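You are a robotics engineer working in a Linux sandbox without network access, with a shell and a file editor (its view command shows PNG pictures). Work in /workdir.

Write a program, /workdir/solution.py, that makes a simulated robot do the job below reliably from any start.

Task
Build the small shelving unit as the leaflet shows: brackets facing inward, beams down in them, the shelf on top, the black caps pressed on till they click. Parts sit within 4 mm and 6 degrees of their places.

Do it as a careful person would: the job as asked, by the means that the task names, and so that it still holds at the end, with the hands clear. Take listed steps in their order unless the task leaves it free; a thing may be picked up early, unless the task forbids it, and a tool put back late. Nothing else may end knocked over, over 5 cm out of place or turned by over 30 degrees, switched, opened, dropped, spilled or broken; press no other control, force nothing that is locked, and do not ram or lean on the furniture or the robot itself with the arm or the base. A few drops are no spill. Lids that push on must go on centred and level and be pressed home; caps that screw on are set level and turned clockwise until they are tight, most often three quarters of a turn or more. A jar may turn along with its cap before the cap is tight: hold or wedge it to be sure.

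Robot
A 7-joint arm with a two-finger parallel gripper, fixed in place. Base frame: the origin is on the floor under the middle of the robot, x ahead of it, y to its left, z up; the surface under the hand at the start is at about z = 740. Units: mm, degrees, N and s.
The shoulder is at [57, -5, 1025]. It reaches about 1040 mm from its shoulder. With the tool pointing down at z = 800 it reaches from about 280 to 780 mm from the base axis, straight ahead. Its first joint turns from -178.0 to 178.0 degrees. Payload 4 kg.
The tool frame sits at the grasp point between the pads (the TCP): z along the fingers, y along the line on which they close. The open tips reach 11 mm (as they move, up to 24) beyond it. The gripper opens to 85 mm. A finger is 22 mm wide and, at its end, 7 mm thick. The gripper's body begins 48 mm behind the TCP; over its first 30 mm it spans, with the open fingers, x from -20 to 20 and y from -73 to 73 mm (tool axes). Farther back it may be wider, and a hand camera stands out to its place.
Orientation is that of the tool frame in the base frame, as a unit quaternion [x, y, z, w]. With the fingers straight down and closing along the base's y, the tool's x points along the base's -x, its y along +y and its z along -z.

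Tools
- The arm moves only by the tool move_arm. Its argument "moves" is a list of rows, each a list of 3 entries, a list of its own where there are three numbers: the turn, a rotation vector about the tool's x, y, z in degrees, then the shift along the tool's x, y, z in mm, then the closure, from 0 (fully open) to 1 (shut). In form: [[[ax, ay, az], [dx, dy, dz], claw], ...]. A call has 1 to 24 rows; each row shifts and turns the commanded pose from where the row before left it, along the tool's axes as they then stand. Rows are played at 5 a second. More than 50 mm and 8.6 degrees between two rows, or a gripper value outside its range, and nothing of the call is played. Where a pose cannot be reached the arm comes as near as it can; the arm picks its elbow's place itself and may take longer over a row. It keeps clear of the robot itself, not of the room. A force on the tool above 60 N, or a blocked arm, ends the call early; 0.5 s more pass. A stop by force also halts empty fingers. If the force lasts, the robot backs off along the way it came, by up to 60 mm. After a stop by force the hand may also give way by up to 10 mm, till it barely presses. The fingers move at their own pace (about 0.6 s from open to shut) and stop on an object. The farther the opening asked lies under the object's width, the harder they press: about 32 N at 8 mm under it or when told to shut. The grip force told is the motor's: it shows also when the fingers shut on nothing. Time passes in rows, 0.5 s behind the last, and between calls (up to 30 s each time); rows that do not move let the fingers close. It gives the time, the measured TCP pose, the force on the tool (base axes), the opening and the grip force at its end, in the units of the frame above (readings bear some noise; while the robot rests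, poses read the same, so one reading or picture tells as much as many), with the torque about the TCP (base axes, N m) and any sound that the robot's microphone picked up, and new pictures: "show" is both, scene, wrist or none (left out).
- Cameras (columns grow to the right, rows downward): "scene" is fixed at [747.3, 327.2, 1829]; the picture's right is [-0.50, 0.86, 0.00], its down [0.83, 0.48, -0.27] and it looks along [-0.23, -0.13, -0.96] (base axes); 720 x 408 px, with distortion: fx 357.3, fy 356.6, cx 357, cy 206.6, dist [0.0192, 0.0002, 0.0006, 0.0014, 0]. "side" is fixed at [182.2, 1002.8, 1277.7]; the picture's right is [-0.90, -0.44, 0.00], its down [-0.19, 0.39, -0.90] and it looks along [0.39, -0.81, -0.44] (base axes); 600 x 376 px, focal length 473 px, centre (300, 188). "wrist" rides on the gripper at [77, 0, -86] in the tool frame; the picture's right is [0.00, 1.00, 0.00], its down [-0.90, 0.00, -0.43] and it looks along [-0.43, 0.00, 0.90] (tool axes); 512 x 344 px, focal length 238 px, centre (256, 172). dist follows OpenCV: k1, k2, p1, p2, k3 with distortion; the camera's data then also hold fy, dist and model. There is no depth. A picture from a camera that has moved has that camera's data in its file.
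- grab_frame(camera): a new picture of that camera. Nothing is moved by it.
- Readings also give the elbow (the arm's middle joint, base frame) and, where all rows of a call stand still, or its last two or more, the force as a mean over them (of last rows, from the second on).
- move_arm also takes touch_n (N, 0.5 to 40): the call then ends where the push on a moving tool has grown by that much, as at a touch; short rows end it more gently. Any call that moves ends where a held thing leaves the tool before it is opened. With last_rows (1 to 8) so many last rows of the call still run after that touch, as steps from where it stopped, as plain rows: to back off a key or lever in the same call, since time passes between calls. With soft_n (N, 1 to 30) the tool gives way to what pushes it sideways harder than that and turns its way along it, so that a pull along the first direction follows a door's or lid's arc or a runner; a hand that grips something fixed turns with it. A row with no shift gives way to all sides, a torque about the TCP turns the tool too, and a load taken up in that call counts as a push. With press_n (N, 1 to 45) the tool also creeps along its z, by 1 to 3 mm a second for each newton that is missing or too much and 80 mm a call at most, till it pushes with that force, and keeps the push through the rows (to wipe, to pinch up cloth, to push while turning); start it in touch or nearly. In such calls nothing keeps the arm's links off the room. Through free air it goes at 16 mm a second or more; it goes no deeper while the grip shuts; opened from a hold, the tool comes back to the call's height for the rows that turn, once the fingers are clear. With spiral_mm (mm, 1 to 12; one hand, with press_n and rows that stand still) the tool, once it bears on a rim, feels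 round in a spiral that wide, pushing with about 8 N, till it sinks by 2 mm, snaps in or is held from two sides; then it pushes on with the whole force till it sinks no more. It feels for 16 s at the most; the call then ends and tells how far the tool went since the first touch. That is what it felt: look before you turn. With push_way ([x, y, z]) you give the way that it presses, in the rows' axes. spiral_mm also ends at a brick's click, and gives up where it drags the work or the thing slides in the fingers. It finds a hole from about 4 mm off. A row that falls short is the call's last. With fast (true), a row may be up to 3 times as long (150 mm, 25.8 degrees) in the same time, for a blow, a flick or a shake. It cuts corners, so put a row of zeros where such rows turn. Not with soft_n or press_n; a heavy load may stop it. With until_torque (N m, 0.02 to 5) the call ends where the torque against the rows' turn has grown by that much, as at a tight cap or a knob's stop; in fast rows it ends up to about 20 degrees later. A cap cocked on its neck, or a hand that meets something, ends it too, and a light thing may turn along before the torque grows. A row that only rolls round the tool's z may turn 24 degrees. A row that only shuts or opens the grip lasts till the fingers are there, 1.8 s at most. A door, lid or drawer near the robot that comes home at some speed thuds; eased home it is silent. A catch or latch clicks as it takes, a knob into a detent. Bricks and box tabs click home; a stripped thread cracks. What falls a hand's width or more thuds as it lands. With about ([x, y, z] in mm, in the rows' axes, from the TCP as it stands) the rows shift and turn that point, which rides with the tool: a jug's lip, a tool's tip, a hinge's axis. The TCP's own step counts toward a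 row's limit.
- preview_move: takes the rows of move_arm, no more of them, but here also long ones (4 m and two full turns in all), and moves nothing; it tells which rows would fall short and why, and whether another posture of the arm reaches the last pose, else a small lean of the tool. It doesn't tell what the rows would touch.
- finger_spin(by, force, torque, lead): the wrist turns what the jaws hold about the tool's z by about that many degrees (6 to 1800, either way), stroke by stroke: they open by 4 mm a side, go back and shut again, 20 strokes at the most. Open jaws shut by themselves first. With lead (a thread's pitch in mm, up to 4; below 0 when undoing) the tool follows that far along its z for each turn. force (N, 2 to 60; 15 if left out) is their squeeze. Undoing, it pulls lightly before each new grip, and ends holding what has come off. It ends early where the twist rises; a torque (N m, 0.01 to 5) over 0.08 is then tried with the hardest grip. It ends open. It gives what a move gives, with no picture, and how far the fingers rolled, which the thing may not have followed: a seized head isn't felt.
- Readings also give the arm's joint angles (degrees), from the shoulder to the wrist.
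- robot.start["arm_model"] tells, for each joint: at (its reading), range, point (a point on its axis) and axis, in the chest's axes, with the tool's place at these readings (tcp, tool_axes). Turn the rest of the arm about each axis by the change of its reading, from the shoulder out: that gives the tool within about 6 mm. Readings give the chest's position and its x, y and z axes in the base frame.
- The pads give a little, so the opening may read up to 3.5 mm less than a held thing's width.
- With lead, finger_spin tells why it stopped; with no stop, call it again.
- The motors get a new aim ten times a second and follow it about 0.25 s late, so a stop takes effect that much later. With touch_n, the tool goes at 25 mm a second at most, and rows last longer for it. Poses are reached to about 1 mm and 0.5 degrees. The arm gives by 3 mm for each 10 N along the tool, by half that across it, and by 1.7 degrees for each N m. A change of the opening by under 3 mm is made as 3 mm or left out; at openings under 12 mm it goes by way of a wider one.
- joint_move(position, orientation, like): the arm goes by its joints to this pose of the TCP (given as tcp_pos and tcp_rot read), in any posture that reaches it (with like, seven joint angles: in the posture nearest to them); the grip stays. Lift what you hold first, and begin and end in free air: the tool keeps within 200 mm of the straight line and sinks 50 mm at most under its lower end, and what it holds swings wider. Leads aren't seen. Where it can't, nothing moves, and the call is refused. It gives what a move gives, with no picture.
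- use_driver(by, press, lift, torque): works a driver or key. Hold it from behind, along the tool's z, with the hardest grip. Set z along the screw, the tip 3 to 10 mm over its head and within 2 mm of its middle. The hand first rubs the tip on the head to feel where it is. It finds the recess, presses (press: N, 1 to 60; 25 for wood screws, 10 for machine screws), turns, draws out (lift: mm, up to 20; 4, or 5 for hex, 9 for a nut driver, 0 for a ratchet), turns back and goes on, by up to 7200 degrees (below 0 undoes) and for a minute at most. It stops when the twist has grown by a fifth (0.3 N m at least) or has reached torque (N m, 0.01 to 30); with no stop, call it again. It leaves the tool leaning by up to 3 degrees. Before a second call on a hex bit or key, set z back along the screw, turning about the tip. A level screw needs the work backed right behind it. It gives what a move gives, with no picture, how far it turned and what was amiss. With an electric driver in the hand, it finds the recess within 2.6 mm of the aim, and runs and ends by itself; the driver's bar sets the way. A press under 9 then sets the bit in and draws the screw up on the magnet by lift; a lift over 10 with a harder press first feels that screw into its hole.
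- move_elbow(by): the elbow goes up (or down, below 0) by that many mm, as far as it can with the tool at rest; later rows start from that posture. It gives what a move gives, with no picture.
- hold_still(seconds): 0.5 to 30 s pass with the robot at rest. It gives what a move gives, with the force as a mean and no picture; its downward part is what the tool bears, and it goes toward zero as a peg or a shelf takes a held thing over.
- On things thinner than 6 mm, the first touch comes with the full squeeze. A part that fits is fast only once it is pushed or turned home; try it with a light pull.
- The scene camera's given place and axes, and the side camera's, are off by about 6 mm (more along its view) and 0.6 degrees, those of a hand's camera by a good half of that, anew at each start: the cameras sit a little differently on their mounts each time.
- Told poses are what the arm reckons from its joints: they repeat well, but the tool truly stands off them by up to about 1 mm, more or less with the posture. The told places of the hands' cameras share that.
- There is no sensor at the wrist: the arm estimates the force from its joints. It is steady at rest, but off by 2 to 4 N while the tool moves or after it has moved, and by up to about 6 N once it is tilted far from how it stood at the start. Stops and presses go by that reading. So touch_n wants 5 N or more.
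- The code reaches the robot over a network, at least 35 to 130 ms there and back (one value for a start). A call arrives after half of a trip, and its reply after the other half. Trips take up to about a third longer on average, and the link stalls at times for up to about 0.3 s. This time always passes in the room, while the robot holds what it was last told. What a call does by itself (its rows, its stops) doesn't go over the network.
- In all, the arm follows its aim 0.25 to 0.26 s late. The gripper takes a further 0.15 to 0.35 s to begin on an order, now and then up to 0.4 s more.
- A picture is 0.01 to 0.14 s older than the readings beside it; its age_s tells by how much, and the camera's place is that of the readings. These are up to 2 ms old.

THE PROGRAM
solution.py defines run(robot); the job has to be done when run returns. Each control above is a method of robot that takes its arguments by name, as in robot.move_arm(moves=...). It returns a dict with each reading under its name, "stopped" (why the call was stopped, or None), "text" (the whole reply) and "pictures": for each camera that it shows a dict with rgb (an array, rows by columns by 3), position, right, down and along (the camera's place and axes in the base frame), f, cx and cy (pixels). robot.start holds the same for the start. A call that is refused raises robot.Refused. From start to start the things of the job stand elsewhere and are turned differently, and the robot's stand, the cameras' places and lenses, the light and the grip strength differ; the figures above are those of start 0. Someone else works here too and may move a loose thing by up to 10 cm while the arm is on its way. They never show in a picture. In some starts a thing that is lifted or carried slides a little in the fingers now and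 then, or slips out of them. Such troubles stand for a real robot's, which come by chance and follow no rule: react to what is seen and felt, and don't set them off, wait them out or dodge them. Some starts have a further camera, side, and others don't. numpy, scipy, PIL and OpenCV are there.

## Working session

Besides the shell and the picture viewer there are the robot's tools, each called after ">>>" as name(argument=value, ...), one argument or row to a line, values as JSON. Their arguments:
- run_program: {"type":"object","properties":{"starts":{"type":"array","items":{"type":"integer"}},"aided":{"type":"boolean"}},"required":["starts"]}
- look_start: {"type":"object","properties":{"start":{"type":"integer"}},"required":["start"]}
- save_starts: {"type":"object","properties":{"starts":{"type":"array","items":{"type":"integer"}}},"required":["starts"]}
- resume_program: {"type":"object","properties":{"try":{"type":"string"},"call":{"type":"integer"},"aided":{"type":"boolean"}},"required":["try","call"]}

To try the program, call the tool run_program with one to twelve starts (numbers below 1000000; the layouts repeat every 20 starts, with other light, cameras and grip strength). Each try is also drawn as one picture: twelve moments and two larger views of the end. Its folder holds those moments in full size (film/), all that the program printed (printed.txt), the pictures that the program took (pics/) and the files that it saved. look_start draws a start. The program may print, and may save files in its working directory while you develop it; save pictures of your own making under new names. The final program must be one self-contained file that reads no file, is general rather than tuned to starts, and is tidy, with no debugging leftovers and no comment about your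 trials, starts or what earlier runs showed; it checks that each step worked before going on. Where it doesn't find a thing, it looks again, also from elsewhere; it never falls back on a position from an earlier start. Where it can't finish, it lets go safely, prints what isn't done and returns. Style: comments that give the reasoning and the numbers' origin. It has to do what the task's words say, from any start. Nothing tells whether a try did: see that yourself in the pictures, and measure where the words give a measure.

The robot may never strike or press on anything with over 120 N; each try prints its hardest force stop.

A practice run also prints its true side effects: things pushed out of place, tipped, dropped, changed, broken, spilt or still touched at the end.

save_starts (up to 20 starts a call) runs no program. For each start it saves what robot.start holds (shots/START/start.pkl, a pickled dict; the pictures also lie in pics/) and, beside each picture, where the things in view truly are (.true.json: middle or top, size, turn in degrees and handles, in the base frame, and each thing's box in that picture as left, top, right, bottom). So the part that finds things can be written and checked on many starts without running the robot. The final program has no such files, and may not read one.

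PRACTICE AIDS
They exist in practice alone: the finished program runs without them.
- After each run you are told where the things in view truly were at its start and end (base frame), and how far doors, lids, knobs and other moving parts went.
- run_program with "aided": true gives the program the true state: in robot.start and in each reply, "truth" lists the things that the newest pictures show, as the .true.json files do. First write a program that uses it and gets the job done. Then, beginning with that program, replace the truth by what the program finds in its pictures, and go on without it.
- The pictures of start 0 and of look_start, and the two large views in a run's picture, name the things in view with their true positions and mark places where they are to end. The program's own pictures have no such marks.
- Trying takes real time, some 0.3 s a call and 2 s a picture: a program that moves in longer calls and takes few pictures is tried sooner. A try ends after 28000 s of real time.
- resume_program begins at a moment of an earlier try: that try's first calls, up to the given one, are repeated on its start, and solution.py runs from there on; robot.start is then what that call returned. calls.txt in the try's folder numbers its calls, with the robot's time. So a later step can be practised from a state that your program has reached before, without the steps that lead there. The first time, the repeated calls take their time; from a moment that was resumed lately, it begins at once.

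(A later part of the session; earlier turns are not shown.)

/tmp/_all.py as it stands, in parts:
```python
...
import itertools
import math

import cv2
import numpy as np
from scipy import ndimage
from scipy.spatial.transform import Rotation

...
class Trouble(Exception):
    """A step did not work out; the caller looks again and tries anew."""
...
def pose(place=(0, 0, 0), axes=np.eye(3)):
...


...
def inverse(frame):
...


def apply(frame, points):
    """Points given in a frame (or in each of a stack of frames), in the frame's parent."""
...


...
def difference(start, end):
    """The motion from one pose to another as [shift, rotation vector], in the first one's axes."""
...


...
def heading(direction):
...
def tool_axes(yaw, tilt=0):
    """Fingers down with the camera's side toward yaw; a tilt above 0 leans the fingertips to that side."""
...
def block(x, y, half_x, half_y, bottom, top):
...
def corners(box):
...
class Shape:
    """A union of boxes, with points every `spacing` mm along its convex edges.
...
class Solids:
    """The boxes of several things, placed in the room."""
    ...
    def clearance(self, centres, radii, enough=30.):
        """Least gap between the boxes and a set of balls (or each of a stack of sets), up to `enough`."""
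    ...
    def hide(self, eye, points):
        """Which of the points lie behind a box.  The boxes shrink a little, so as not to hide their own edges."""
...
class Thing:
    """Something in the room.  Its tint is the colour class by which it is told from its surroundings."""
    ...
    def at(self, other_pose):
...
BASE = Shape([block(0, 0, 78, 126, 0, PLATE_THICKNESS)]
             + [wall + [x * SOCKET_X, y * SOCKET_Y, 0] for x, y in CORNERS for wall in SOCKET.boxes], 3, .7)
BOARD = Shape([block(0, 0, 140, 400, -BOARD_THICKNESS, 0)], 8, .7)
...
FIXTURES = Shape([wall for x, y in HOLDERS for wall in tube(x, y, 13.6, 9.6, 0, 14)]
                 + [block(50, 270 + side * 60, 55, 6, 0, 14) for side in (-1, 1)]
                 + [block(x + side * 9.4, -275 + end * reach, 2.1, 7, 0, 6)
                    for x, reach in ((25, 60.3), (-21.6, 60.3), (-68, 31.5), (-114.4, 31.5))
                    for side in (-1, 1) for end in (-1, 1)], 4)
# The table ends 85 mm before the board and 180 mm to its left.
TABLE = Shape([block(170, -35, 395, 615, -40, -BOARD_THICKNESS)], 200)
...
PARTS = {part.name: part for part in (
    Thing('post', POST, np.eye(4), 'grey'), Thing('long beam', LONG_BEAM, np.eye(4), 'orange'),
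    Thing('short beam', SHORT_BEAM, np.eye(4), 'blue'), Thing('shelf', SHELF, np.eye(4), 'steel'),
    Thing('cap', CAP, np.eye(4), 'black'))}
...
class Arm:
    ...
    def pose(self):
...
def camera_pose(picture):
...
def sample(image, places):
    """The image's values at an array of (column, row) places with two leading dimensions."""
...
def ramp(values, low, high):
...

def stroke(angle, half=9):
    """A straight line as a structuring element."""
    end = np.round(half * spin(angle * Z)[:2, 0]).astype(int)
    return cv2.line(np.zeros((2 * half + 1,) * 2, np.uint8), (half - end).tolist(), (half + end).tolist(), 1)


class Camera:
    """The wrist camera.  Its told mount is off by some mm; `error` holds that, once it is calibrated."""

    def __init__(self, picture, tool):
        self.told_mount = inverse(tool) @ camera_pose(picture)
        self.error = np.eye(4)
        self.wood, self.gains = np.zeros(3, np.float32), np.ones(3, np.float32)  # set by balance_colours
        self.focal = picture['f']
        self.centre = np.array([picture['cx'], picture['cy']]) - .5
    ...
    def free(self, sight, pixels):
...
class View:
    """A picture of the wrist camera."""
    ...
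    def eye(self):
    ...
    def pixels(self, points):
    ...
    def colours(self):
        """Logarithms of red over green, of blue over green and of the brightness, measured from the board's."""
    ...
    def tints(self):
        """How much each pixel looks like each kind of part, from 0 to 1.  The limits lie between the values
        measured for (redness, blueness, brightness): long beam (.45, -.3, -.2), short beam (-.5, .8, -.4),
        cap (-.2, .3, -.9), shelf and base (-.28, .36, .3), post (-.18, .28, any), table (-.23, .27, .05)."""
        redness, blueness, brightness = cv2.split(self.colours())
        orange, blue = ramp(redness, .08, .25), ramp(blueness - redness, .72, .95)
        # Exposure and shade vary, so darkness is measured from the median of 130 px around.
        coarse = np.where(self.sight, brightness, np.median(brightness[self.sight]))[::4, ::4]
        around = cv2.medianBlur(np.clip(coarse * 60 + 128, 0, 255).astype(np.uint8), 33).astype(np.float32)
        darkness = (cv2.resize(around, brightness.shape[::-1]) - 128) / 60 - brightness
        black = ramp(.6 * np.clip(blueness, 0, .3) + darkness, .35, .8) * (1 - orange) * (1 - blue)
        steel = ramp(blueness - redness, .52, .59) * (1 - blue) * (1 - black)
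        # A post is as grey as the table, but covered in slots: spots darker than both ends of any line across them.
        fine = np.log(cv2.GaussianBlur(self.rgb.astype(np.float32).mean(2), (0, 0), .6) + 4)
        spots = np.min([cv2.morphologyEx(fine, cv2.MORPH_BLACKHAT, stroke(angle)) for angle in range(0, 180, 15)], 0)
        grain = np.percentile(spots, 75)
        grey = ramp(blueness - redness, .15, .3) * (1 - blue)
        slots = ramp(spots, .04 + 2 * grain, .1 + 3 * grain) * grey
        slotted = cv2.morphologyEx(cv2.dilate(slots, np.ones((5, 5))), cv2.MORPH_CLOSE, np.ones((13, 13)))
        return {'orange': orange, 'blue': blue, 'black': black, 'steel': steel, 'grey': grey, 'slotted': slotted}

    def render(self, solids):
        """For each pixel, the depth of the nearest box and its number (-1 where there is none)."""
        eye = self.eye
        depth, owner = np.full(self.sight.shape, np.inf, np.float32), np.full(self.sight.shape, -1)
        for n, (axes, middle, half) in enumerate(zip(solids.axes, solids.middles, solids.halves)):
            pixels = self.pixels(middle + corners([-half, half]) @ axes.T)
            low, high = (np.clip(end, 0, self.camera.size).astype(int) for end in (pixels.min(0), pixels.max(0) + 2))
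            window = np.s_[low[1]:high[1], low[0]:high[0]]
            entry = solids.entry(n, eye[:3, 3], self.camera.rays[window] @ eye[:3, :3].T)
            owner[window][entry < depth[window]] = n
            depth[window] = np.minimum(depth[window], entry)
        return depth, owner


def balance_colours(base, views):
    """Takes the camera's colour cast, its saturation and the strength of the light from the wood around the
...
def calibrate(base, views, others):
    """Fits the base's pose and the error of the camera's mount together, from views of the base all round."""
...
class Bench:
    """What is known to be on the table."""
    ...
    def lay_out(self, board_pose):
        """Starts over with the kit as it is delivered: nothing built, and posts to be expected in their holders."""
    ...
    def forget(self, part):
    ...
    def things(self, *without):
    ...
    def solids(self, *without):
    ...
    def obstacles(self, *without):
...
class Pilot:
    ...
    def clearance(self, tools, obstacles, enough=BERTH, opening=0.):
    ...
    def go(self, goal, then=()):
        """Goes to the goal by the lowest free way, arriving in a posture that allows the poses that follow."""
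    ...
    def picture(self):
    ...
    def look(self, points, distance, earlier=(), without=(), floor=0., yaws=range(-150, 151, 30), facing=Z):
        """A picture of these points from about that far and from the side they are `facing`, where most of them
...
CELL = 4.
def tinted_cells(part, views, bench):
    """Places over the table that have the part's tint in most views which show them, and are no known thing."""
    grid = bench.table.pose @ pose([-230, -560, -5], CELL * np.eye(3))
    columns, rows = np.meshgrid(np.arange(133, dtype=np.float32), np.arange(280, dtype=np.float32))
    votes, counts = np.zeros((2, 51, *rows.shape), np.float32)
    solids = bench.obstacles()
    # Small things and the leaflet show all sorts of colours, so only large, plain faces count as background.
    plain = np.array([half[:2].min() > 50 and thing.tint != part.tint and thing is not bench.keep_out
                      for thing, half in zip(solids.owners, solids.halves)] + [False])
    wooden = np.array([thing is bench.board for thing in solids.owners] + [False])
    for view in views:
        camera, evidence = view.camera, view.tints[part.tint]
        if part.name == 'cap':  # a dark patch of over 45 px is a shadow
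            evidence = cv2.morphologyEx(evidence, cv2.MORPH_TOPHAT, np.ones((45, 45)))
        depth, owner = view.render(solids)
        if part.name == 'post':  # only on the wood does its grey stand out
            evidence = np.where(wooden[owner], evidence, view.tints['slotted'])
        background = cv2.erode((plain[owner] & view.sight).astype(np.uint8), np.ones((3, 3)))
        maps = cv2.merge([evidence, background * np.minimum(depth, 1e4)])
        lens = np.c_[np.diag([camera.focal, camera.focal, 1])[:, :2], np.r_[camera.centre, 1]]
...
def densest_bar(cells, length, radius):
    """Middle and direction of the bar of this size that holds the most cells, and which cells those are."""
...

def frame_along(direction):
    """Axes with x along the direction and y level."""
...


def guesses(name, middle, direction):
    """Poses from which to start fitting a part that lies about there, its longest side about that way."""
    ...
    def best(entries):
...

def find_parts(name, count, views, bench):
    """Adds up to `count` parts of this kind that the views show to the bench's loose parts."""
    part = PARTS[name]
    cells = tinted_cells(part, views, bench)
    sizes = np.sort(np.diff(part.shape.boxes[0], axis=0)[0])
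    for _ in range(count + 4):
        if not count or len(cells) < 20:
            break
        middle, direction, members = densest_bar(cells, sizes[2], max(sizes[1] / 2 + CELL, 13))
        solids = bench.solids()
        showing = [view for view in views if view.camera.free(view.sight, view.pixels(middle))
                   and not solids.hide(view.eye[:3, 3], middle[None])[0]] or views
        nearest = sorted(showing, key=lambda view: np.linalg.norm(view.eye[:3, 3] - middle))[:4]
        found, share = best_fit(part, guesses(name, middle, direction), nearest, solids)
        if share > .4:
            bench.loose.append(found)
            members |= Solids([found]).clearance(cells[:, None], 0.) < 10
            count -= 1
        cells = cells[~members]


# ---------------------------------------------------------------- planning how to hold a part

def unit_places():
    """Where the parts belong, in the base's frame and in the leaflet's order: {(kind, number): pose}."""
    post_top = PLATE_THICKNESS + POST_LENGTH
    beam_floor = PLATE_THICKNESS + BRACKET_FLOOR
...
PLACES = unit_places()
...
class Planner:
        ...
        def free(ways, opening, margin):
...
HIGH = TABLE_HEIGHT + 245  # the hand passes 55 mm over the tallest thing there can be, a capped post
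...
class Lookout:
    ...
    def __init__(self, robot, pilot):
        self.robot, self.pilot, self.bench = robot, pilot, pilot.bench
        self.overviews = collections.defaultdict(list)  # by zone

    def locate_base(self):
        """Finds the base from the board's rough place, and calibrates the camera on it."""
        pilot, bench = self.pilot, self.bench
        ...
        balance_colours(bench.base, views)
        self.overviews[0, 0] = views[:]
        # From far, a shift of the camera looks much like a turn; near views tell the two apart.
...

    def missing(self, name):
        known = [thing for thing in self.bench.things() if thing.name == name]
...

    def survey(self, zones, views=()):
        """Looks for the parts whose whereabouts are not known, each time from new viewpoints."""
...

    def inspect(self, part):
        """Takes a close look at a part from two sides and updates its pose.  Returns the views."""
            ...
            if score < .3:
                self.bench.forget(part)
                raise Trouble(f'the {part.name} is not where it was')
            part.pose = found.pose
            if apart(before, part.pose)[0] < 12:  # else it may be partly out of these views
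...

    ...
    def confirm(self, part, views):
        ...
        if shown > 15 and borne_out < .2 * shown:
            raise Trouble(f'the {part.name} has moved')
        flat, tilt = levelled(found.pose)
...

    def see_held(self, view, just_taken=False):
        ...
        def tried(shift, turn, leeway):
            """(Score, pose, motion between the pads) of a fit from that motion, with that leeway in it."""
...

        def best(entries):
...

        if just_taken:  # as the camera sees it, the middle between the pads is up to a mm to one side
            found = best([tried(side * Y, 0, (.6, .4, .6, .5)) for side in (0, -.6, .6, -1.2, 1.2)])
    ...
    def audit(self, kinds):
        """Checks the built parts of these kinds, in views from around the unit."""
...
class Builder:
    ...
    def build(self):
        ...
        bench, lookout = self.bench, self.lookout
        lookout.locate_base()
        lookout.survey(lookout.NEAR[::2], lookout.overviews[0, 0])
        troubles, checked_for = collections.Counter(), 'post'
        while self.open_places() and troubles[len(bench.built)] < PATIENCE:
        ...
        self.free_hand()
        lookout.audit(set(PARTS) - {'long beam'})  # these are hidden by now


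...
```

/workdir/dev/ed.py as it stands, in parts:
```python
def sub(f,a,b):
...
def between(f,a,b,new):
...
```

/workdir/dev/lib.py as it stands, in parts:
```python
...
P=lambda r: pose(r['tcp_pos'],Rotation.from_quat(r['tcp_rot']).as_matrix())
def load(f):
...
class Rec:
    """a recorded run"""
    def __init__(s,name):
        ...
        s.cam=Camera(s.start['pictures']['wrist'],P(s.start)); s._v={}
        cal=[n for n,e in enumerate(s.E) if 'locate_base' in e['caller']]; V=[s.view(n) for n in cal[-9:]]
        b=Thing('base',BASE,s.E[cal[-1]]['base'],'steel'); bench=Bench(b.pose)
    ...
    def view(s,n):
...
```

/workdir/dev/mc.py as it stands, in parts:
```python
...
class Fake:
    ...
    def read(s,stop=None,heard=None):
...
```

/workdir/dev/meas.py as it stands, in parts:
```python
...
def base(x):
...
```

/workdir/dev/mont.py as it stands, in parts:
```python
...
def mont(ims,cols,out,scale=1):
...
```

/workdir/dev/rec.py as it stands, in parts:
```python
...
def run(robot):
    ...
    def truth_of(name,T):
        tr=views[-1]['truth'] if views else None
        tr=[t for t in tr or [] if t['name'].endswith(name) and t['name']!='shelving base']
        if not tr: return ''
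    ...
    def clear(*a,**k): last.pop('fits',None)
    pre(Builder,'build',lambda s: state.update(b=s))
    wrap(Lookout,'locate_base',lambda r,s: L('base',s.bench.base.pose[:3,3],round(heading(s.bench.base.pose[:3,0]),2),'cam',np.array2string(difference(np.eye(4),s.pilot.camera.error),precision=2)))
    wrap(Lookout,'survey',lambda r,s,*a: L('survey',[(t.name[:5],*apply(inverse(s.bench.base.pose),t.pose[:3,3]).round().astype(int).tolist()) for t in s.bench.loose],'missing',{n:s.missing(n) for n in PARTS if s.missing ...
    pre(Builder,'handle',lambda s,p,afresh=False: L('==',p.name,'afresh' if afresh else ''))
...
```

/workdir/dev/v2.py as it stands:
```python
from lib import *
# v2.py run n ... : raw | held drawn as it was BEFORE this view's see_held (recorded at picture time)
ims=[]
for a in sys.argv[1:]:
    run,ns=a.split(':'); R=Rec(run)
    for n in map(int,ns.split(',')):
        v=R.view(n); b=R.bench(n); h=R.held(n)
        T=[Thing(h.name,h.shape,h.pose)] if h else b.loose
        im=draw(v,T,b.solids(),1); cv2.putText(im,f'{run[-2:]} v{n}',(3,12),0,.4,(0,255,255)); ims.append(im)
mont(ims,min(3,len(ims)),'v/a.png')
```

View /workdir/v/a.png

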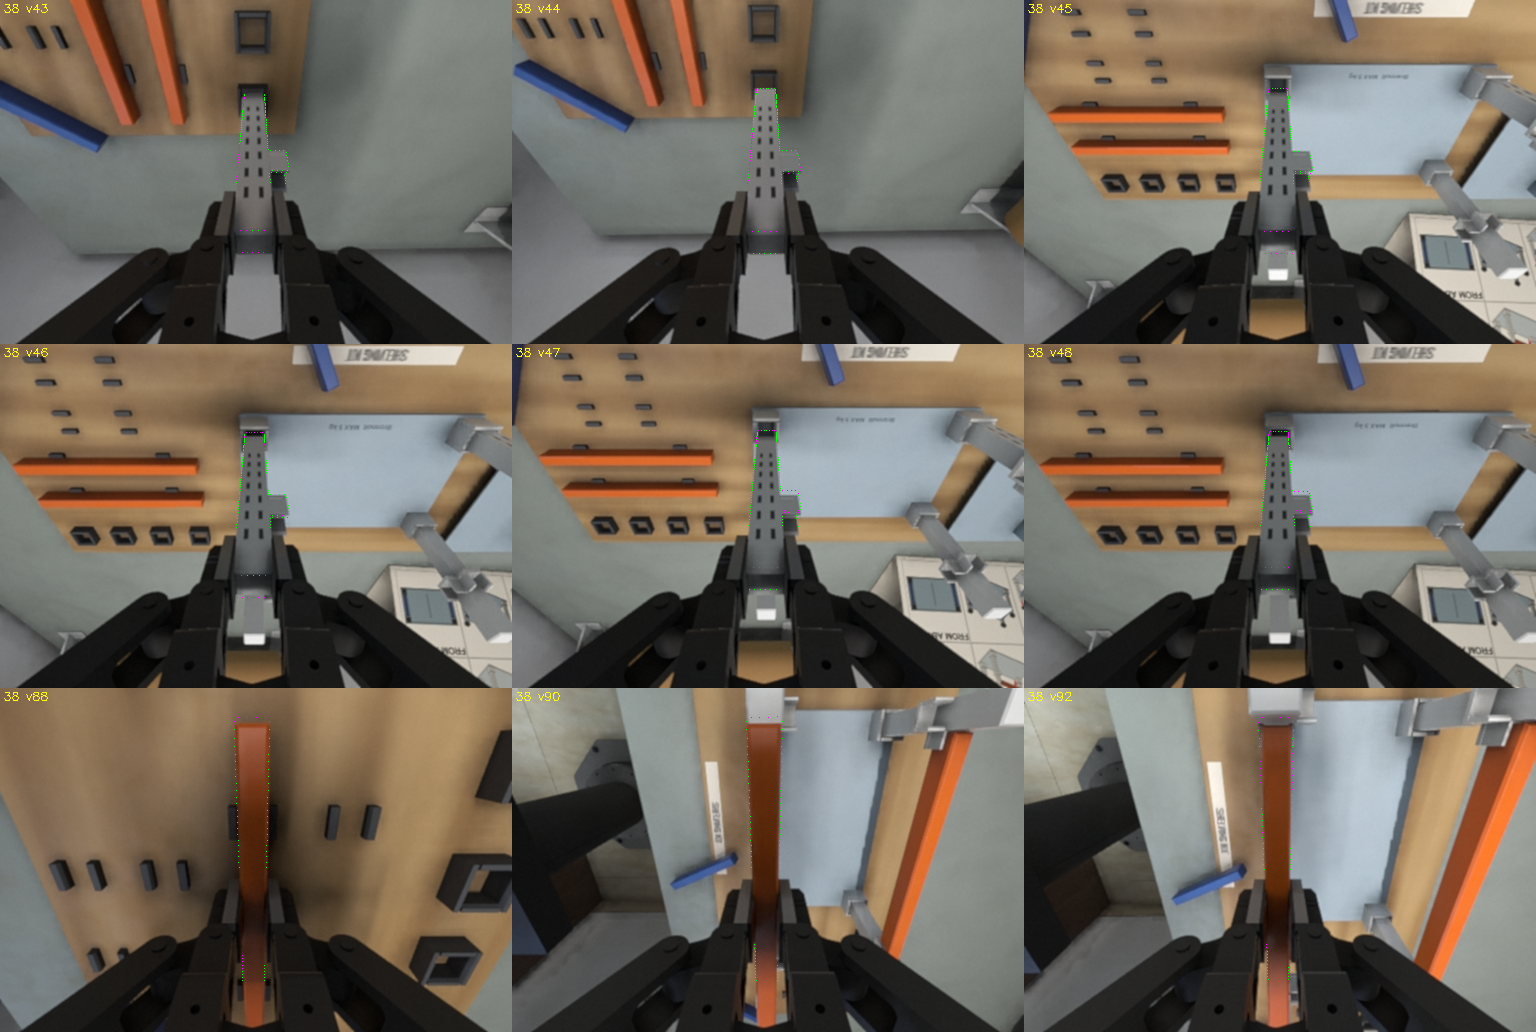

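```bash
cd /workdir/dev; cat > k1.py <<'E'
from lib import *
KIT=Shape(np.r_[BASE.boxes,BOARD.boxes,FIXTURES.boxes],3,.7)
KIT2=Shape(np.r_[BASE.boxes,FIXTURES.boxes],3,.7)
for d in sorted(glob.glob('/workdir/runs/0[12]*/data.pkl')):
    name=d.split('/')[-2]
    if name[:3] not in('019','020','021'): continue
    R=Rec(name); e0=R.cam.error.copy(); V=[R.view(n) for n in range(15)]
    tr=[t for e in R.E[:15] for t in e['truth'] or [] if t['name']=='shelving base'][0]
    out='%s'%name
    def rep(b,sh): return ' | %.2f yaw %5.2f pos %s cam %s'%(sh,heading(b.pose[:3,0]),np.array2string(b.pose[:3,3]-[*tr['centre'][:2],749],precision=1),np.array2string(difference(e0,R.cam.error),precision=1))
    out+=rep(R.base,R.share).split('cam')[0]
    bench=R.bench(10)
    for K in (KIT,):
        R.cam.error=e0.copy()
        b,sh=calibrate(Thing('kit',K,R.base.pose),V,Solids(bench.loose))
        out+=rep(b,sh)
    print(out,flush=True)
E
time python3 k1.py
```

```text
019_start17 | 0.82 yaw  0.07 pos [-0.   0.4  0.5]  | 0.71 yaw  0.00 pos [-0.   0.4  0.5] cam [-0.1 -0.  -0.1  0.   0.   0.1]
019_start20 | 0.80 yaw  0.09 pos [-0.7  0.5  0.2]  | 0.68 yaw  0.03 pos [-0.7  0.6  0.4] cam [-0.  -0.1 -0.2 -0.1 -0.   0.1]
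019_start27 | 0.77 yaw  0.03 pos [-0.3 -0.3  0.9]  | 0.65 yaw -0.01 pos [-0.4 -0.3  0.3] cam [ 0.2 -0.5  0.5 -0.1 -0.1  0.1]
019_start29 | 0.78 yaw -0.10 pos [ 0.7 -0.2  0.5]  | 0.69 yaw  0.06 pos [ 0.7 -0.2  0.2] cam [-0.2 -0.4  0.2 -0.1  0.1 -0.1]
019_start30 | 0.76 yaw  0.11 pos [ 0.1 -0.3  0.6]  | 0.65 yaw  0.04 pos [ 0.1 -0.1  0.6] cam [-0.1 -0.1 -0.2 -0.   0.   0.1]
019_start31 | 0.73 yaw  0.12 pos [0.  1.  1.2]  | 0.60 yaw  0.06 pos [-0.   0.8  0.8] cam [-0.1 -0.2  0.2 -0.   0.   0.1]
020_start17 | 0.84 yaw -0.16 pos [0.1 0.3 0.2]  | 0.72 yaw -0.00 pos [0.  0.3 0.3] cam [-0.1 -0.1 -0.1 -0.   0.  -0.1]
020_start20 | 0.80 yaw  0.02 pos [-0.7  0.4  0.3]  | 0.68 yaw  0.03 pos [-0.7  0.5  0.3] cam [-0.  -0.2 -0.1 -0.1 -0.  -0. ]
020_start29 | 0.78 yaw -0.04 pos [ 0.7 -0.3  0.5]  | 0.70 yaw  0.04 pos [ 0.8 -0.2  0.3] cam [ 0.1 -0.4  0.2 -0.1 -0.  -0.1]
020_start30 | 0.76 yaw  0.10 pos [ 0.1 -0.1  0.5]  | 0.65 yaw  0.06 pos [ 0.1 -0.1  0.4] cam [-0.1 -0.2 -0.  -0.   0.   0. ]
020_start44 | 0.81 yaw  0.06 pos [-0.3  0.4  1. ]  | 0.71 yaw  0.10 pos [-0.3  0.4  0.8] cam [-0.1 -0.1  0.3 -0.   0.  -0. ]
020_start45 | 0.80 yaw -0.17 pos [-0.1 -0.5  0.8]  | 0.68 yaw -0.01 pos [-0.1 -0.5  1. ] cam [-0.2  0.  -0.2 -0.   0.1 -0.1]
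020_start46 | 0.78 yaw -0.07 pos [-0.6  0.4  0.3]  | 0.67 yaw  0.04 pos [-0.6  0.5  0.1] cam [-0.  -0.5 -0.  -0.1  0.  -0.1]
020_start48 | 0.78 yaw  0.14 pos [ 0.  -0.2  0.6]  | 0.66 yaw  0.04 pos [ 0.1 -0.1  0.4] cam [-0.1 -0.2  0.1 -0.   0.   0.1]
021_start20 | 0.80 yaw  0.17 pos [-0.7  0.4  0.3]  | 0.68 yaw  0.03 pos [-0.8  0.5  0.5] cam [ 0.1 -0.2 -0.3 -0.1 -0.   0.1]
021_start35 | 0.77 yaw -0.16 pos [-0.1 -0.2  0.5]  | 0.62 yaw  0.02 pos [-0.1 -0.3  0.5] cam [-0.2 -0.1 -0.1 -0.   0.1 -0.2]
021_start36 | 0.76 yaw -0.15 pos [-1.6  1.6  1. ]  | 0.65 yaw  0.14 pos [-1.7  1.5  0.9] cam [-0.1 -0.4  0.1 -0.1  0.1 -0.3]
021_start38 | 0.77 yaw  0.42 pos [0.8 0.7 0.7]  | 0.65 yaw  0.08 pos [0.8 0.6 0.5] cam [ 0.2 -0.2  0.1 -0.  -0.1  0.3]
real	0m40.538s
user	0m39.565s
sys	0m0.636s
```

```bash
cd /workdir/dev; cat >> lib.py <<'E'
class Pics:
    """a run without data.pkl"""
    def __init__(s,name):
        s.dir=glob.glob(f'/workdir/runs/{name}*')[0]
        s.F=sorted(glob.glob(s.dir+'/pics/*_wrist.png'),key=lambda f:int(os.path.basename(f).split('_')[0]))
        st=pickle.load(open('/workdir/shots/0/start.pkl','rb')); c=Camera(st['pictures']['wrist'],P(st)); p0=s.pic(0)
        s.cam=Camera(p0,camera_pose(p0)@inverse(c.told_mount))
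        B=np.array(open(s.dir+'/log.txt').readline().split('[')[1].split(']')[0].split(),float)
        V=[s.view(n) for n in range(9)]; b=Thing('base',BASE,pose(B),'steel'); bench=Bench(b.pose)
        b,_=calibrate(b,V[:5],bench.solids(bench.base)); balance_colours(b,V[:5]); s.base,s.share=calibrate(b,V,bench.solids(bench.base))
    def pic(s,n):
        p=json.load(open(s.F[n][:-3]+'json')); p['rgb']=cv2.imread(s.F[n])[...,::-1].copy(); return p
    def view(s,n): return View(s.cam,s.pic(n+1),85)
E
cat > j2.py <<'E'
from lib import *
R=Pics('021_start34'); ims=[]
def ev(v):
    redness,blueness,br=cv2.split(v.colours()); k=cv2.getStructuringElement(cv2.MORPH_RECT,(21,21))
    br=cv2.GaussianBlur(br,(0,0),1)
    t=np.maximum(cv2.morphologyEx(br,cv2.MORPH_TOPHAT,k),cv2.morphologyEx(br,cv2.MORPH_BLACKHAT,k))
    r=cv2.morphologyEx(cv2.GaussianBlur(redness,(0,0),1.5),cv2.MORPH_TOPHAT,k)
    return ramp(t,.08,.18)*v.tints['grey'],ramp(r,.025,.05)*v.tints['grey']
for n in (42,44,110):
    v=R.view(n); a,b=ev(v)
    ims+=[v.rgb[...,::-1].copy()]+[cv2.cvtColor((x*255).astype('u1'),cv2.COLOR_GRAY2BGR) for x in (a,b)]
mont(ims,3,'/workdir/v/a.png')
E
python3 j2.py
```

```text
(no output)
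```

View /workdir/v/a.png

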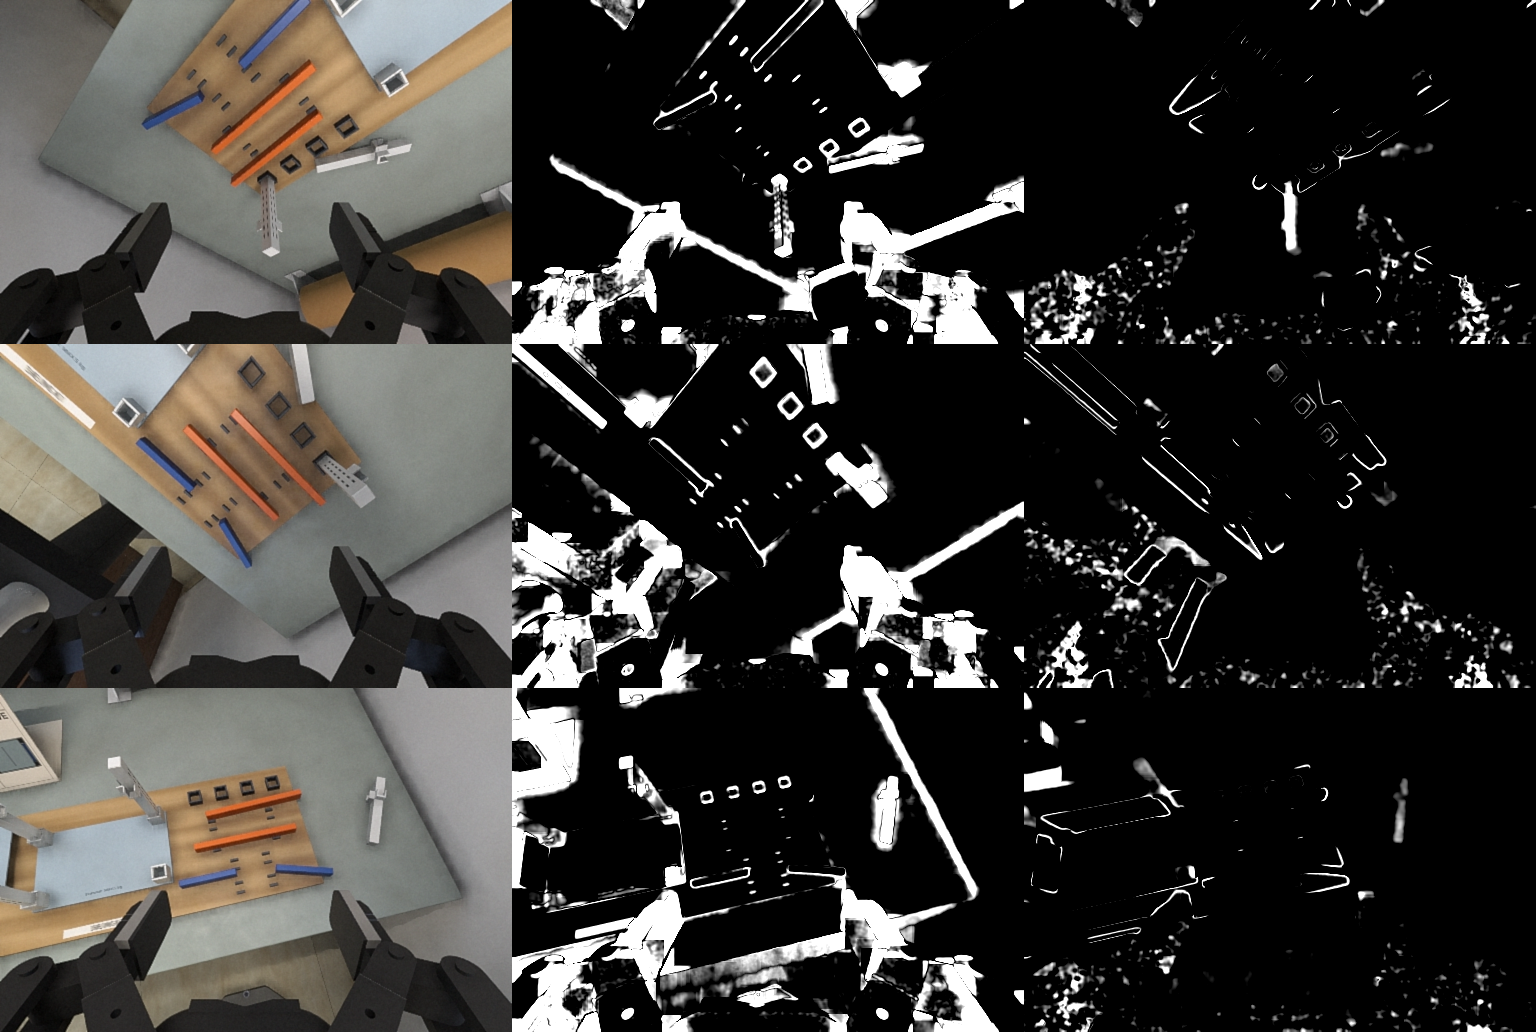

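```bash
cd /workdir/dev; cat ed.py; cat > j3.py <<'E'
from lib import *
for name in ('021_start36','020_start44'):
  R=Rec(name)
  g=np.stack(np.broadcast_arrays(np.arange(-140,-80.)[:,None],np.arange(-150,150.),0),-1)
  ims=[]
  for n in range(15):
    v=R.view(n); px=v.pixels(apply(R.base.pose,g.reshape(-1,3))).reshape(60,300,2)
    if R.cam.free(v.sight,px).mean()>.97: ims.append(sample(v.tints['grey'],px))
  m=np.median(ims,0)>.5
  xs=np.flatnonzero(m[3:].mean(1)>.2)+3; ys=np.flatnonzero(m[xs].mean(0)>.5); print(len(ims),xs[[0,-1]]-140,ys[[0,-1]]-150)
E
python3 j3.py
```

```text
def sub(f,a,b):
    s=open(f).read(); assert s.count(a)==1,(f,a,s.count(a)); open(f,'w').write(s.replace(a,b))
def between(f,a,b,new):
    s=open(f).read(); i=s.index(a); j=s.index(b,i); open(f,'w').write(s[:i]+new+s[j:])
G,A,S,P,F,L,K,W=['/workdir/src/'+n+'.py' for n in ('10_geometry','20_arm','30_sight','40_pilot','50_search','60_plan','70_lookout','80_work')]
6 [-136  -81] [-76  76]
7 [-135 -119] [-76  76]
```

```bash
cd /workdir/dev; cp -r ../src ../src_bak21; cat > e13.py <<'E'
from ed import *
sub(G,"import math\n","import math\nimport types\n")
sub(G,"from scipy.spatial.transform","from scipy.spatial import KDTree\nfrom scipy.spatial.transform")
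sub(G,"# The table ends 85","""KIT = Shape(np.r_[BASE.boxes, BOARD.boxes, FIXTURES.boxes], 3, .7)
LABEL = Shape([block(-127.5, 0, 10, 78, 0, .2)], 200)  # white, and of about a post's size
# The table ends 85""")
between(S,"        # A post is as grey as the table","    def render",'''        # A post is as grey as the table, but it is a bar under 21 px wide that is lighter or darker.
        grey = ramp(blueness - redness, .15, .3) * (1 - blue)
        contrast = np.max([cv2.morphologyEx(cv2.GaussianBlur(brightness, (0, 0), 1), hat, np.ones((21, 21)))
                           for hat in (cv2.MORPH_TOPHAT, cv2.MORPH_BLACKHAT)], 0)
        bar = cv2.morphologyEx(ramp(contrast, .08, .18), cv2.MORPH_CLOSE, np.ones((7, 7))) * grey
        return {'orange': orange, 'blue': blue, 'black': black, 'steel': steel, 'grey': grey, 'grey bar': bar}

''')
between(S,"def stroke(","class Camera","")
sub(F,"pose([-230, -560, -5]","pose([-210, -630, -5]")
sub(F,"np.arange(133, dtype=np.float32), np.arange(280, dtype=np.float32)","np.arange(128, dtype=np.float32), np.arange(298, dtype=np.float32)")
sub(F,"    solids = bench.obstacles()\n    # Small","    solids = Solids(bench.obstacles().things + [Thing('label', LABEL, bench.board.pose)])\n    # Small")
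sub(F,"view.tints['slotted']","view.tints['grey bar']")
sub(F,"def frame_along",'''def densest_lump(cells):
    """The same for a cap.  Patches of shade hold more cells than it does, but have still more around them."""
    near, around = (KDTree(cells).query_ball_point(cells, radius, return_length=True) for radius in (17, 40))
    members = np.linalg.norm(cells - cells[np.argmax(near ** 2 / around)], axis=1) < 20
    return cells[members].mean(0), X, members


def frame_along''')
s=open(F).read(); i=s.index("def find_parts")
open(F,'w').write(s[:i]+'''def find_parts(name, count, views, bench):
    """Adds up to `count` parts of this kind that the views show to the bench's loose parts.
    Parts mostly score over .55 and look-alikes under .5, so the search goes on while there is doubt."""
    part, scores = PARTS[name], {}
    cells = tinted_cells(part, views, bench)
    _, width, length = np.sort(np.diff(part.shape.boxes[0], axis=0)[0])
    for _ in range(count + 7):
        if len(cells) < 20 or sum(score > .55 for score in scores.values()) == count:
            break
        middle, direction, members = densest_lump(cells) if name == 'cap' \\
            else densest_bar(cells, length, max(width / 2 + CELL, 13))
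        solids = bench.solids()
        showing = [view for view in views if view.camera.free(view.sight, view.pixels(middle))
                   and not solids.hide(view.eye[:3, 3], middle[None])[0]] or views
        nearest = sorted(showing, key=lambda view: np.linalg.norm(view.eye[:3, 3] - middle))[:4]
        found, score = best_fit(part, guesses(name, middle, direction), nearest, solids)
        if score > .4:
            bench.loose.append(found)
            scores[found] = score
            members |= Solids([found]).clearance(cells[:, None], 0.) < 10
        cells = cells[~members]
    for surplus in sorted(scores, key=scores.get, reverse=True)[count:]:
        bench.forget(surplus)


''')
sub(K,"        self.overviews = collections.defaultdict(list)  # by zone\n",
"        self.viewpoints = collections.defaultdict(list)  # from where each zone was looked at; views would fill the memory\n")
sub(K,'''    def locate_base(self):
        """Finds the base from the board's rough place, and calibrates the camera on it."""''','''    def get_bearings(self):
        """Finds the base from the board's rough place, calibrates the camera on the kit, and finds the parts."""''')
between(K,"        self.overviews[0, 0] = views[:]","    def missing",'''        # From far, a shift of the camera looks much like a turn.  Near views tell the two apart,
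        # and the board's ends tell its heading to a tenth of a degree.
        middle, near = apply(bench.base.pose, 85 * Z), []
        for yaw in (120, 40, -40, -120):
            pilot.go(pose(middle, tool_axes(heading(middle) + yaw)))
            near.append(pilot.picture())
        views += self._overview(self.NEAR[::2])
        bench.lay_out(calibrate(Thing('kit', KIT, bench.base.pose), views + near, Solids(bench.loose))[0].pose)
        self._search(views)

''')
between(K,"    def survey(","    def inspect",'''    def _overview(self, zones):
        """Three views of each zone, each time from new viewpoints."""
        views = []
        for zone in zones:
            points = apply(self.bench.board.pose, [(zone[0] + x, zone[1] + y, 20)
                                                   for x in (-180, -60, 60, 180) for y in (-150, 0, 150)])
            for _ in range(3):
                views.append(self.pilot.look(points, 380, self.viewpoints[zone][-4:], floor=HIGH))
                self.viewpoints[zone].append(types.SimpleNamespace(eye=views[-1].eye))
        return views

    def _search(self, views):
        for name in ('post', 'shelf', 'long beam', 'short beam', 'cap'):  # large ones first, as they hide the others
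            if self.missing(name):
                find_parts(name, self.missing(name), views, self.bench)

    def survey(self, zones):
        """Looks for the parts whose whereabouts are not known."""
        self._search(self._overview(zones))

''')
sub(K,"""                self.bench.forget(part)
                raise Trouble(f'the {part.name} is not where it was')""","""                self.bench.forget(part)
                find_parts(part.name, 1, views, self.bench)  # it may still be in these views
                raise Trouble(f'the {part.name} is not where it was')""")
sub(K,"""            raise Trouble(f'the {part.name} has moved')""","""            self.bench.forget(part)
            raise Trouble(f'the {part.name} has moved')""")
between(K,"        if just_taken:  # as","        else:\n            steady",'''        if just_taken:  # it still lies where it did; as the camera sees it, that is up to 3 mm from where it was taken to be
            found = best([tried((along, side, 0), 0, (.8, .4, .6, .5))
                          for along in (0, -1.5, 1.5, -3, 3) for side in (0, -.6, .6, -1.2, 1.2)])
            if found[0] < .55:
                other = best([tried(along * X, 0, (2, .4, .6, .5)) for along in range(-44, 45, 4)])
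                found = other if other[0] > found[0] + .1 else found
            steady = None
''')
sub(W,"""        lookout.locate_base()
        lookout.survey(lookout.NEAR[::2], lookout.overviews[0, 0])
""","""        lookout.get_bearings()
""")
sub(W,"lookout.audit(set(PARTS) - {'long beam'})  # these are hidden by now","lookout.audit({'shelf', 'cap'})  # they sit on all the other parts, and hide much of them")
E
python3 e13.py && sed -i "s/'locate_base' in e\['caller'\]\]/{'locate_base','get_bearings'} \& set(e['caller']) and '_overview' not in e['caller']]/" lib.py && sed -i "s/wrap(Lookout,'locate_base'/wrap(Lookout,'get_bearings'/; s/wrap(Lookout,'survey'/wrap(Lookout,'_search'/" rec.py && cat > j4.py <<'E'
from lib import *
def rel(b,L): return [(t.name,*apply(inverse(b.base.pose),t.pose[:3,3]).round().astype(int).tolist()) for t in L]
_bf=best_fit
def best_fit(p,s,v,o):
    r=_bf(p,s,v,o); print('   try',apply(inverse(B.base.pose),s[0][:3,3]).round(),'%.2f'%r[1]); return r
import lib; lib.best_fit=best_fit
R=Pics('021_start33'); B=Bench(R.base.pose); B.loose=[]; B.built={k:PARTS[k[0]].at(R.base.pose@T) for k,T in PLACES.items() if k!=('cap',3)}
for a in (139,172):
    B.loose=[]; t=time.time(); find_parts('cap',1,[R.view(n) for n in range(a,a+9)],B); print(rel(B,B.loose),time.time()-t)
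R=Pics('021_start34'); B=Bench(R.base.pose); B.loose=[]
V=[R.view(n) for n in list(range(5))+list(range(9,15))]
for n,c in (('shelf',1),('long beam',2),('short beam',2),('cap',4)): find_parts(n,c,V,B)
print(rel(B,B.loose)); L0=B.loose
for rng,built,left in ((range(42,51),2,1),(range(57,66),2,1),(range(72,81),2,1),(range(51,53),2,1),(range(109,118),3,0),(range(103,105),3,0)):
    B.built={k:PARTS[k[0]].at(R.base.pose@T) for k,T in list(PLACES.items())[:built]}; B.loose=L0+Bench(R.base.pose).loose[4-left:]
    n=len(B.loose); t=time.time(); find_parts('post',1,[R.view(n) for n in rng],B); print(rng,rel(B,B.loose[n:]),time.time()-t)
E
python3 j4.py
```

```text
Traceback (most recent call last):
  File "/workdir/dev/j4.py", line 1, in <module>
    from lib import *
  File "/workdir/dev/lib.py", line 4, in <module>
    exec(compile(_src,'/tmp/_all.py','exec'))
    ~~~~^^^^^^^^^^^^^^^^^^^^^^^^^^^^^^^^^^^^^
  File "/tmp/_all.py", line 254, in <module>
    LABEL = Shape([block(-127.5, 0, 10, 78, 0, .2)], 200)  # white, and of about a post's size
  File "/tmp/_all.py", line 142, in __init__
    probes = (samples[:, 0] + a * samples[:, 2] + b * samples[:, 3])[:, None]
              ~~~~~~~^^^^^^
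IndexError: too many indices for array: array is 1-dimensional, but 2 were indexed
```

```bash
cd /workdir/dev; sed -i 's/0, .2)\], 200)/0, .2)], 50)/' ../src/10_geometry.py; python3 j4.py
```

```text
   try [-100.  194.   10.] 0.86
[('cap', -99, 194, 8)] 2.858299732208252
   try [-99. 194.  10.] 0.86
[('cap', -99, 194, 8)] 3.0298380851745605
   try [ 51. 272.  15.] 0.83
   try [  41. -305.   15.] 0.68
   try [ -29. -275.   15.] 0.72
   try [-108. -378.   13.] 0.74
   try [ -94. -193.   15.] 0.72
   try [-147.  202.    6.] 0.67
   try [-95. 213.  10.] 0.82
   try [-64. 331.  11.] 0.81
   try [ 46. 430.   3.] 0.87
[('shelf', 51, 270, 14), ('long beam', 48, -306, 11), ('long beam', -22, -275, 11), ('short beam', -111, -366, 11), ('short beam', -87, -191, 11), ('cap', -148, 204, 5), ('cap', -96, 214, 8), ('cap', -64, 334, 8), ('cap', 47, 435, -1)]
   try [ 164. -198.   11.] 0.64
range(42, 51) [('post', 163, -198, 9)] 5.459368467330933
   try [ 157. -202.   16.] 0.61
range(57, 66) [('post', 165, -200, 7)] 6.056358575820923
   try [ 163. -199.    9.] 0.61
range(72, 81) [('post', 165, -200, 6)] 5.855954885482788
   try [ 164. -200.    8.] 0.65
range(51, 53) [('post', 164, -201, 6)] 1.608527421951294
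   try [ -21. -546.   12.] 0.61
range(109, 118) [('post', -16, -554, 0)] 4.2646565437316895
   try [ -34. -544.    6.] 0.65
range(103, 105) [('post', -16, -555, 0)] 1.2260487079620361
```

```bash
cd /workdir/dev; cat > j5.py <<'E'
from lib import *
import lib
_bf=best_fit; tries=[]
def bf(p,s,v,o):
    r=_bf(p,s,v,o); tries.append(round(float(r[1]),2)); return r
lib.best_fit=bf
for d in sorted(glob.glob('/workdir/runs/0[12]*/data.pkl'))[int(sys.argv[1])::2]:
    name=d.split('/')[-2]
    if name[:3] not in('015','017','019','020','021'): continue
    R=Rec(name); S=[n for n,e in enumerate(R.E) if 'survey' in e['caller']]
    groups=[list(g) for g in np.split(S,np.flatnonzero(np.diff(S)>1)+1)]
    for g in groups:
        g=(list(range(5))+g) if g[0]<12 else g[:9]
        B=R.bench(g[-1]); V=[R.view(n) for n in g]; n0=len(B.loose); tries.clear(); out=[]
        T={(t['name'],tuple(np.round(np.array(t['centre'])/3))):t for n in g for t in R.E[n]['truth'] or []}.values()
        for nm in ('post','shelf','long beam','short beam','cap'):
            miss=sum(p[0]==nm for p in PLACES)-sum(t.name==nm for t in B.things())
            if miss>0:
                k=len(B.loose); find_parts(nm,miss,V,B)
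                if len(B.loose)-k<miss: out.append('MISS '+nm)
                for t in B.loose[k:]:
                    c=apply(t.pose,(t.shape.corners.min(0)+t.shape.corners.max(0))/2)
                    e=min([np.linalg.norm(c-x['centre']) for x in T if x['name'].endswith(nm)],default=999)
                    if e>5: out.append('%s err %.0f'%(nm,e))
        if out or len(tries)>len(B.loose)-n0: print(name,g[-1],out,tries,flush=True)
        R._v={}
print('done')
E
(python3 j5.py 0 > /tmp/j50 2>&1 &  python3 j5.py 1 > /tmp/j51 2>&1; wait); cat /tmp/j50 /tmp/j51; cat h1.py
```

```text
015_start30 14 [] [0.0, 0.83, 0.77, 0.79, 0.66, 0.76, 0.79, 0.83, 0.65, 0.79]
019_start17 14 [] [0.0, 0.87, 0.68, 0.72, 0.82, 0.79, 0.88, 0.89, 0.86, 0.86]
019_start27 14 [] [0.0, 0.84, 0.77, 0.69, 0.84, 0.75, 0.7, 0.81, 0.81, 0.79]
019_start30 14 [] [0.0, 0.82, 0.77, 0.76, 0.67, 0.76, 0.78, 0.83, 0.66, 0.78]
020_start29 40 ['MISS post'] [0.25, 0.34, 0.0, 0.27, 0.0, 0.0, 0.0, 0.03]
020_start44 14 [] [0.0, 0.86, 0.71, 0.7, 0.7, 0.77, 0.84, 0.85, 0.85, 0.72]
done
015_start29 14 [] [0.23, 0.0, 0.86, 0.77, 0.7, 0.78, 0.76, 0.82, 0.78, 0.81, 0.82]
017_start32 14 ['cap err 5'] [0.71, 0.78, 0.74, 0.72, 0.79, 0.87, 0.68, 0.84, 0.88]
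019_start20 58 ['post err 12'] [0.51, 0.0, 0.37, 0.24, 0.0, 0.0, 0.0, 0.0]
019_start29 14 [] [0.23, 0.0, 0.86, 0.76, 0.72, 0.78, 0.77, 0.81, 0.8, 0.79, 0.83]
020_start20 215 [] [0.0, 0.42, 0.0, 0.0, 0.25, 0.67]
020_start20 263 [] [0.39, 0.41, 0.0, 0.33, 0.0, 0.0, 0.0, 0.0, 0.71]
020_start20 297 ['post err 111', 'MISS cap'] [0.24, 0.4, 0.0, 0.0, 0.41, 0.29, 0.0, 0.0, 0.0, 0.0, 0.0, 0.0, 0.0, 0.0, 0.22, 0.24]
020_start20 360 ['cap err 154'] [0.39, 0.4, 0.55, 0.36, 0.32, 0.0, 0.0, 0.0, 0.54, 0.0, 0.0, 0.36, 0.49, 0.5, 0.51, 0.0, 0.0, 0.0, 0.0]
020_start20 397 [] [0.25, 0.54, 0.24, 0.31, 0.33, 0.0, 0.0, 0.24]
020_start30 14 [] [0.0, 0.83, 0.76, 0.77, 0.68, 0.76, 0.78, 0.8, 0.65, 0.78]
done
from lib import *
import types
# replay see_held over recorded runs
def terr(e,name,T):
    tr=[t for t in e['truth'] or [] if t['name'].endswith(name) and t['name']!='shelving base']
    if not tr: return None
    sh=PARTS[name].shape.corners; c=apply(T,(sh.min(0)+sh.max(0))/2)
    t=min(tr,key=lambda t:np.linalg.norm(c-t['centre'])); return c-t['centre']
_fit=fit; SC=[]
def fit(*a,**k):
    r=_fit(*a,**k); SC.append(r[1]); return r
import lib; lib.fit=fit
for run in sys.argv[1:]:
    R=Rec(run); pil=types.SimpleNamespace(held=None,grasp=None,bench=None); out=[]; prev=None; worst=[]
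    for n,e in enumerate(R.E):
        if not e['held']: prev=None; continue
        first=prev is None; prev=n
        if first: pil.held=PARTS[e['held'][0]].at(e['held'][1]); pil.grasp=e['held'][1]
        pil.bench=R.bench(n); lk=Lookout(None,pil); v=R.view(n); SC.clear()
        try: lk.see_held(v,just_taken=first)
        except Trouble as t: print(run,n,t); continue
        er=terr(e,pil.held.name,v.tool@pil.held.pose)
        if er is not None:
            worst.append(np.linalg.norm(er))
            if np.linalg.norm(er)>2.6 or len(SC)>30: print(run[-2:],n,pil.held.name,'first'*first,'steady %.2f best %.2f'%(max(SC[:3]),max(SC)),'*'*(len(SC)>30),er.round(1))
    print(run,len(worst),np.percentile(worst,[50,90,100]))
```

```bash
cd /workdir/dev; dev=1; grep "survey" ../runs/020_start29/log.txt | sed -n 2p | cut -c1-400; python3 - <<'E'
from lib import *
for name,n in (('020_start29',40),('019_start20',58)):
    R=Rec(name)
    print({tuple(apply(inverse(R.base.pose),np.array(t['centre'],float)).round())+(t['tilt'],t['yaw']) for k in range(n-8,n+1) for t in R.E[k]['truth'] if t['name']=='shelving post'})
E
cd ..; python3 dev/v2.py 020_start29:32,33,34,35,36,37 019_start20:53,54,55
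```

```text
 293.3 #146 v41 survey [('post', 95, -302, 80), ('post', 95, -358, 80), ('shelf', 50, 270, 14), ('long ', -155, -196, -3), ('long ', 25, -276, 11), ('short', -137, -362, 11), ('short', 125, -107, 11), ('cap', 13, 435, -1), ('cap', 115, 129, 8), ('cap', -117, 246, 8), ('cap', -77, 190, 8), ('post', 96, -246, 80)] missing {}
{(np.float64(101.0), np.float64(-363.0), np.float64(80.0), 0, -90.0), (np.float64(99.0), np.float64(-251.0), np.float64(80.0), 0, -90.0), (np.float64(55.0), np.float64(104.0), np.float64(88.0), 0, -180.0), (np.float64(100.0), np.float64(-307.0), np.float64(80.0), 0, -90.0)}
{(np.float64(-56.0), np.float64(105.0), np.float64(88.0), 0, -90.0), (np.float64(58.0), np.float64(-105.0), np.float64(88.0), 0, 90.0), (np.float64(58.0), np.float64(104.0), np.float64(88.0), 0, -180.0), (np.float64(-72.0), np.float64(-202.0), np.float64(28.0), 100, 180.0)}
```

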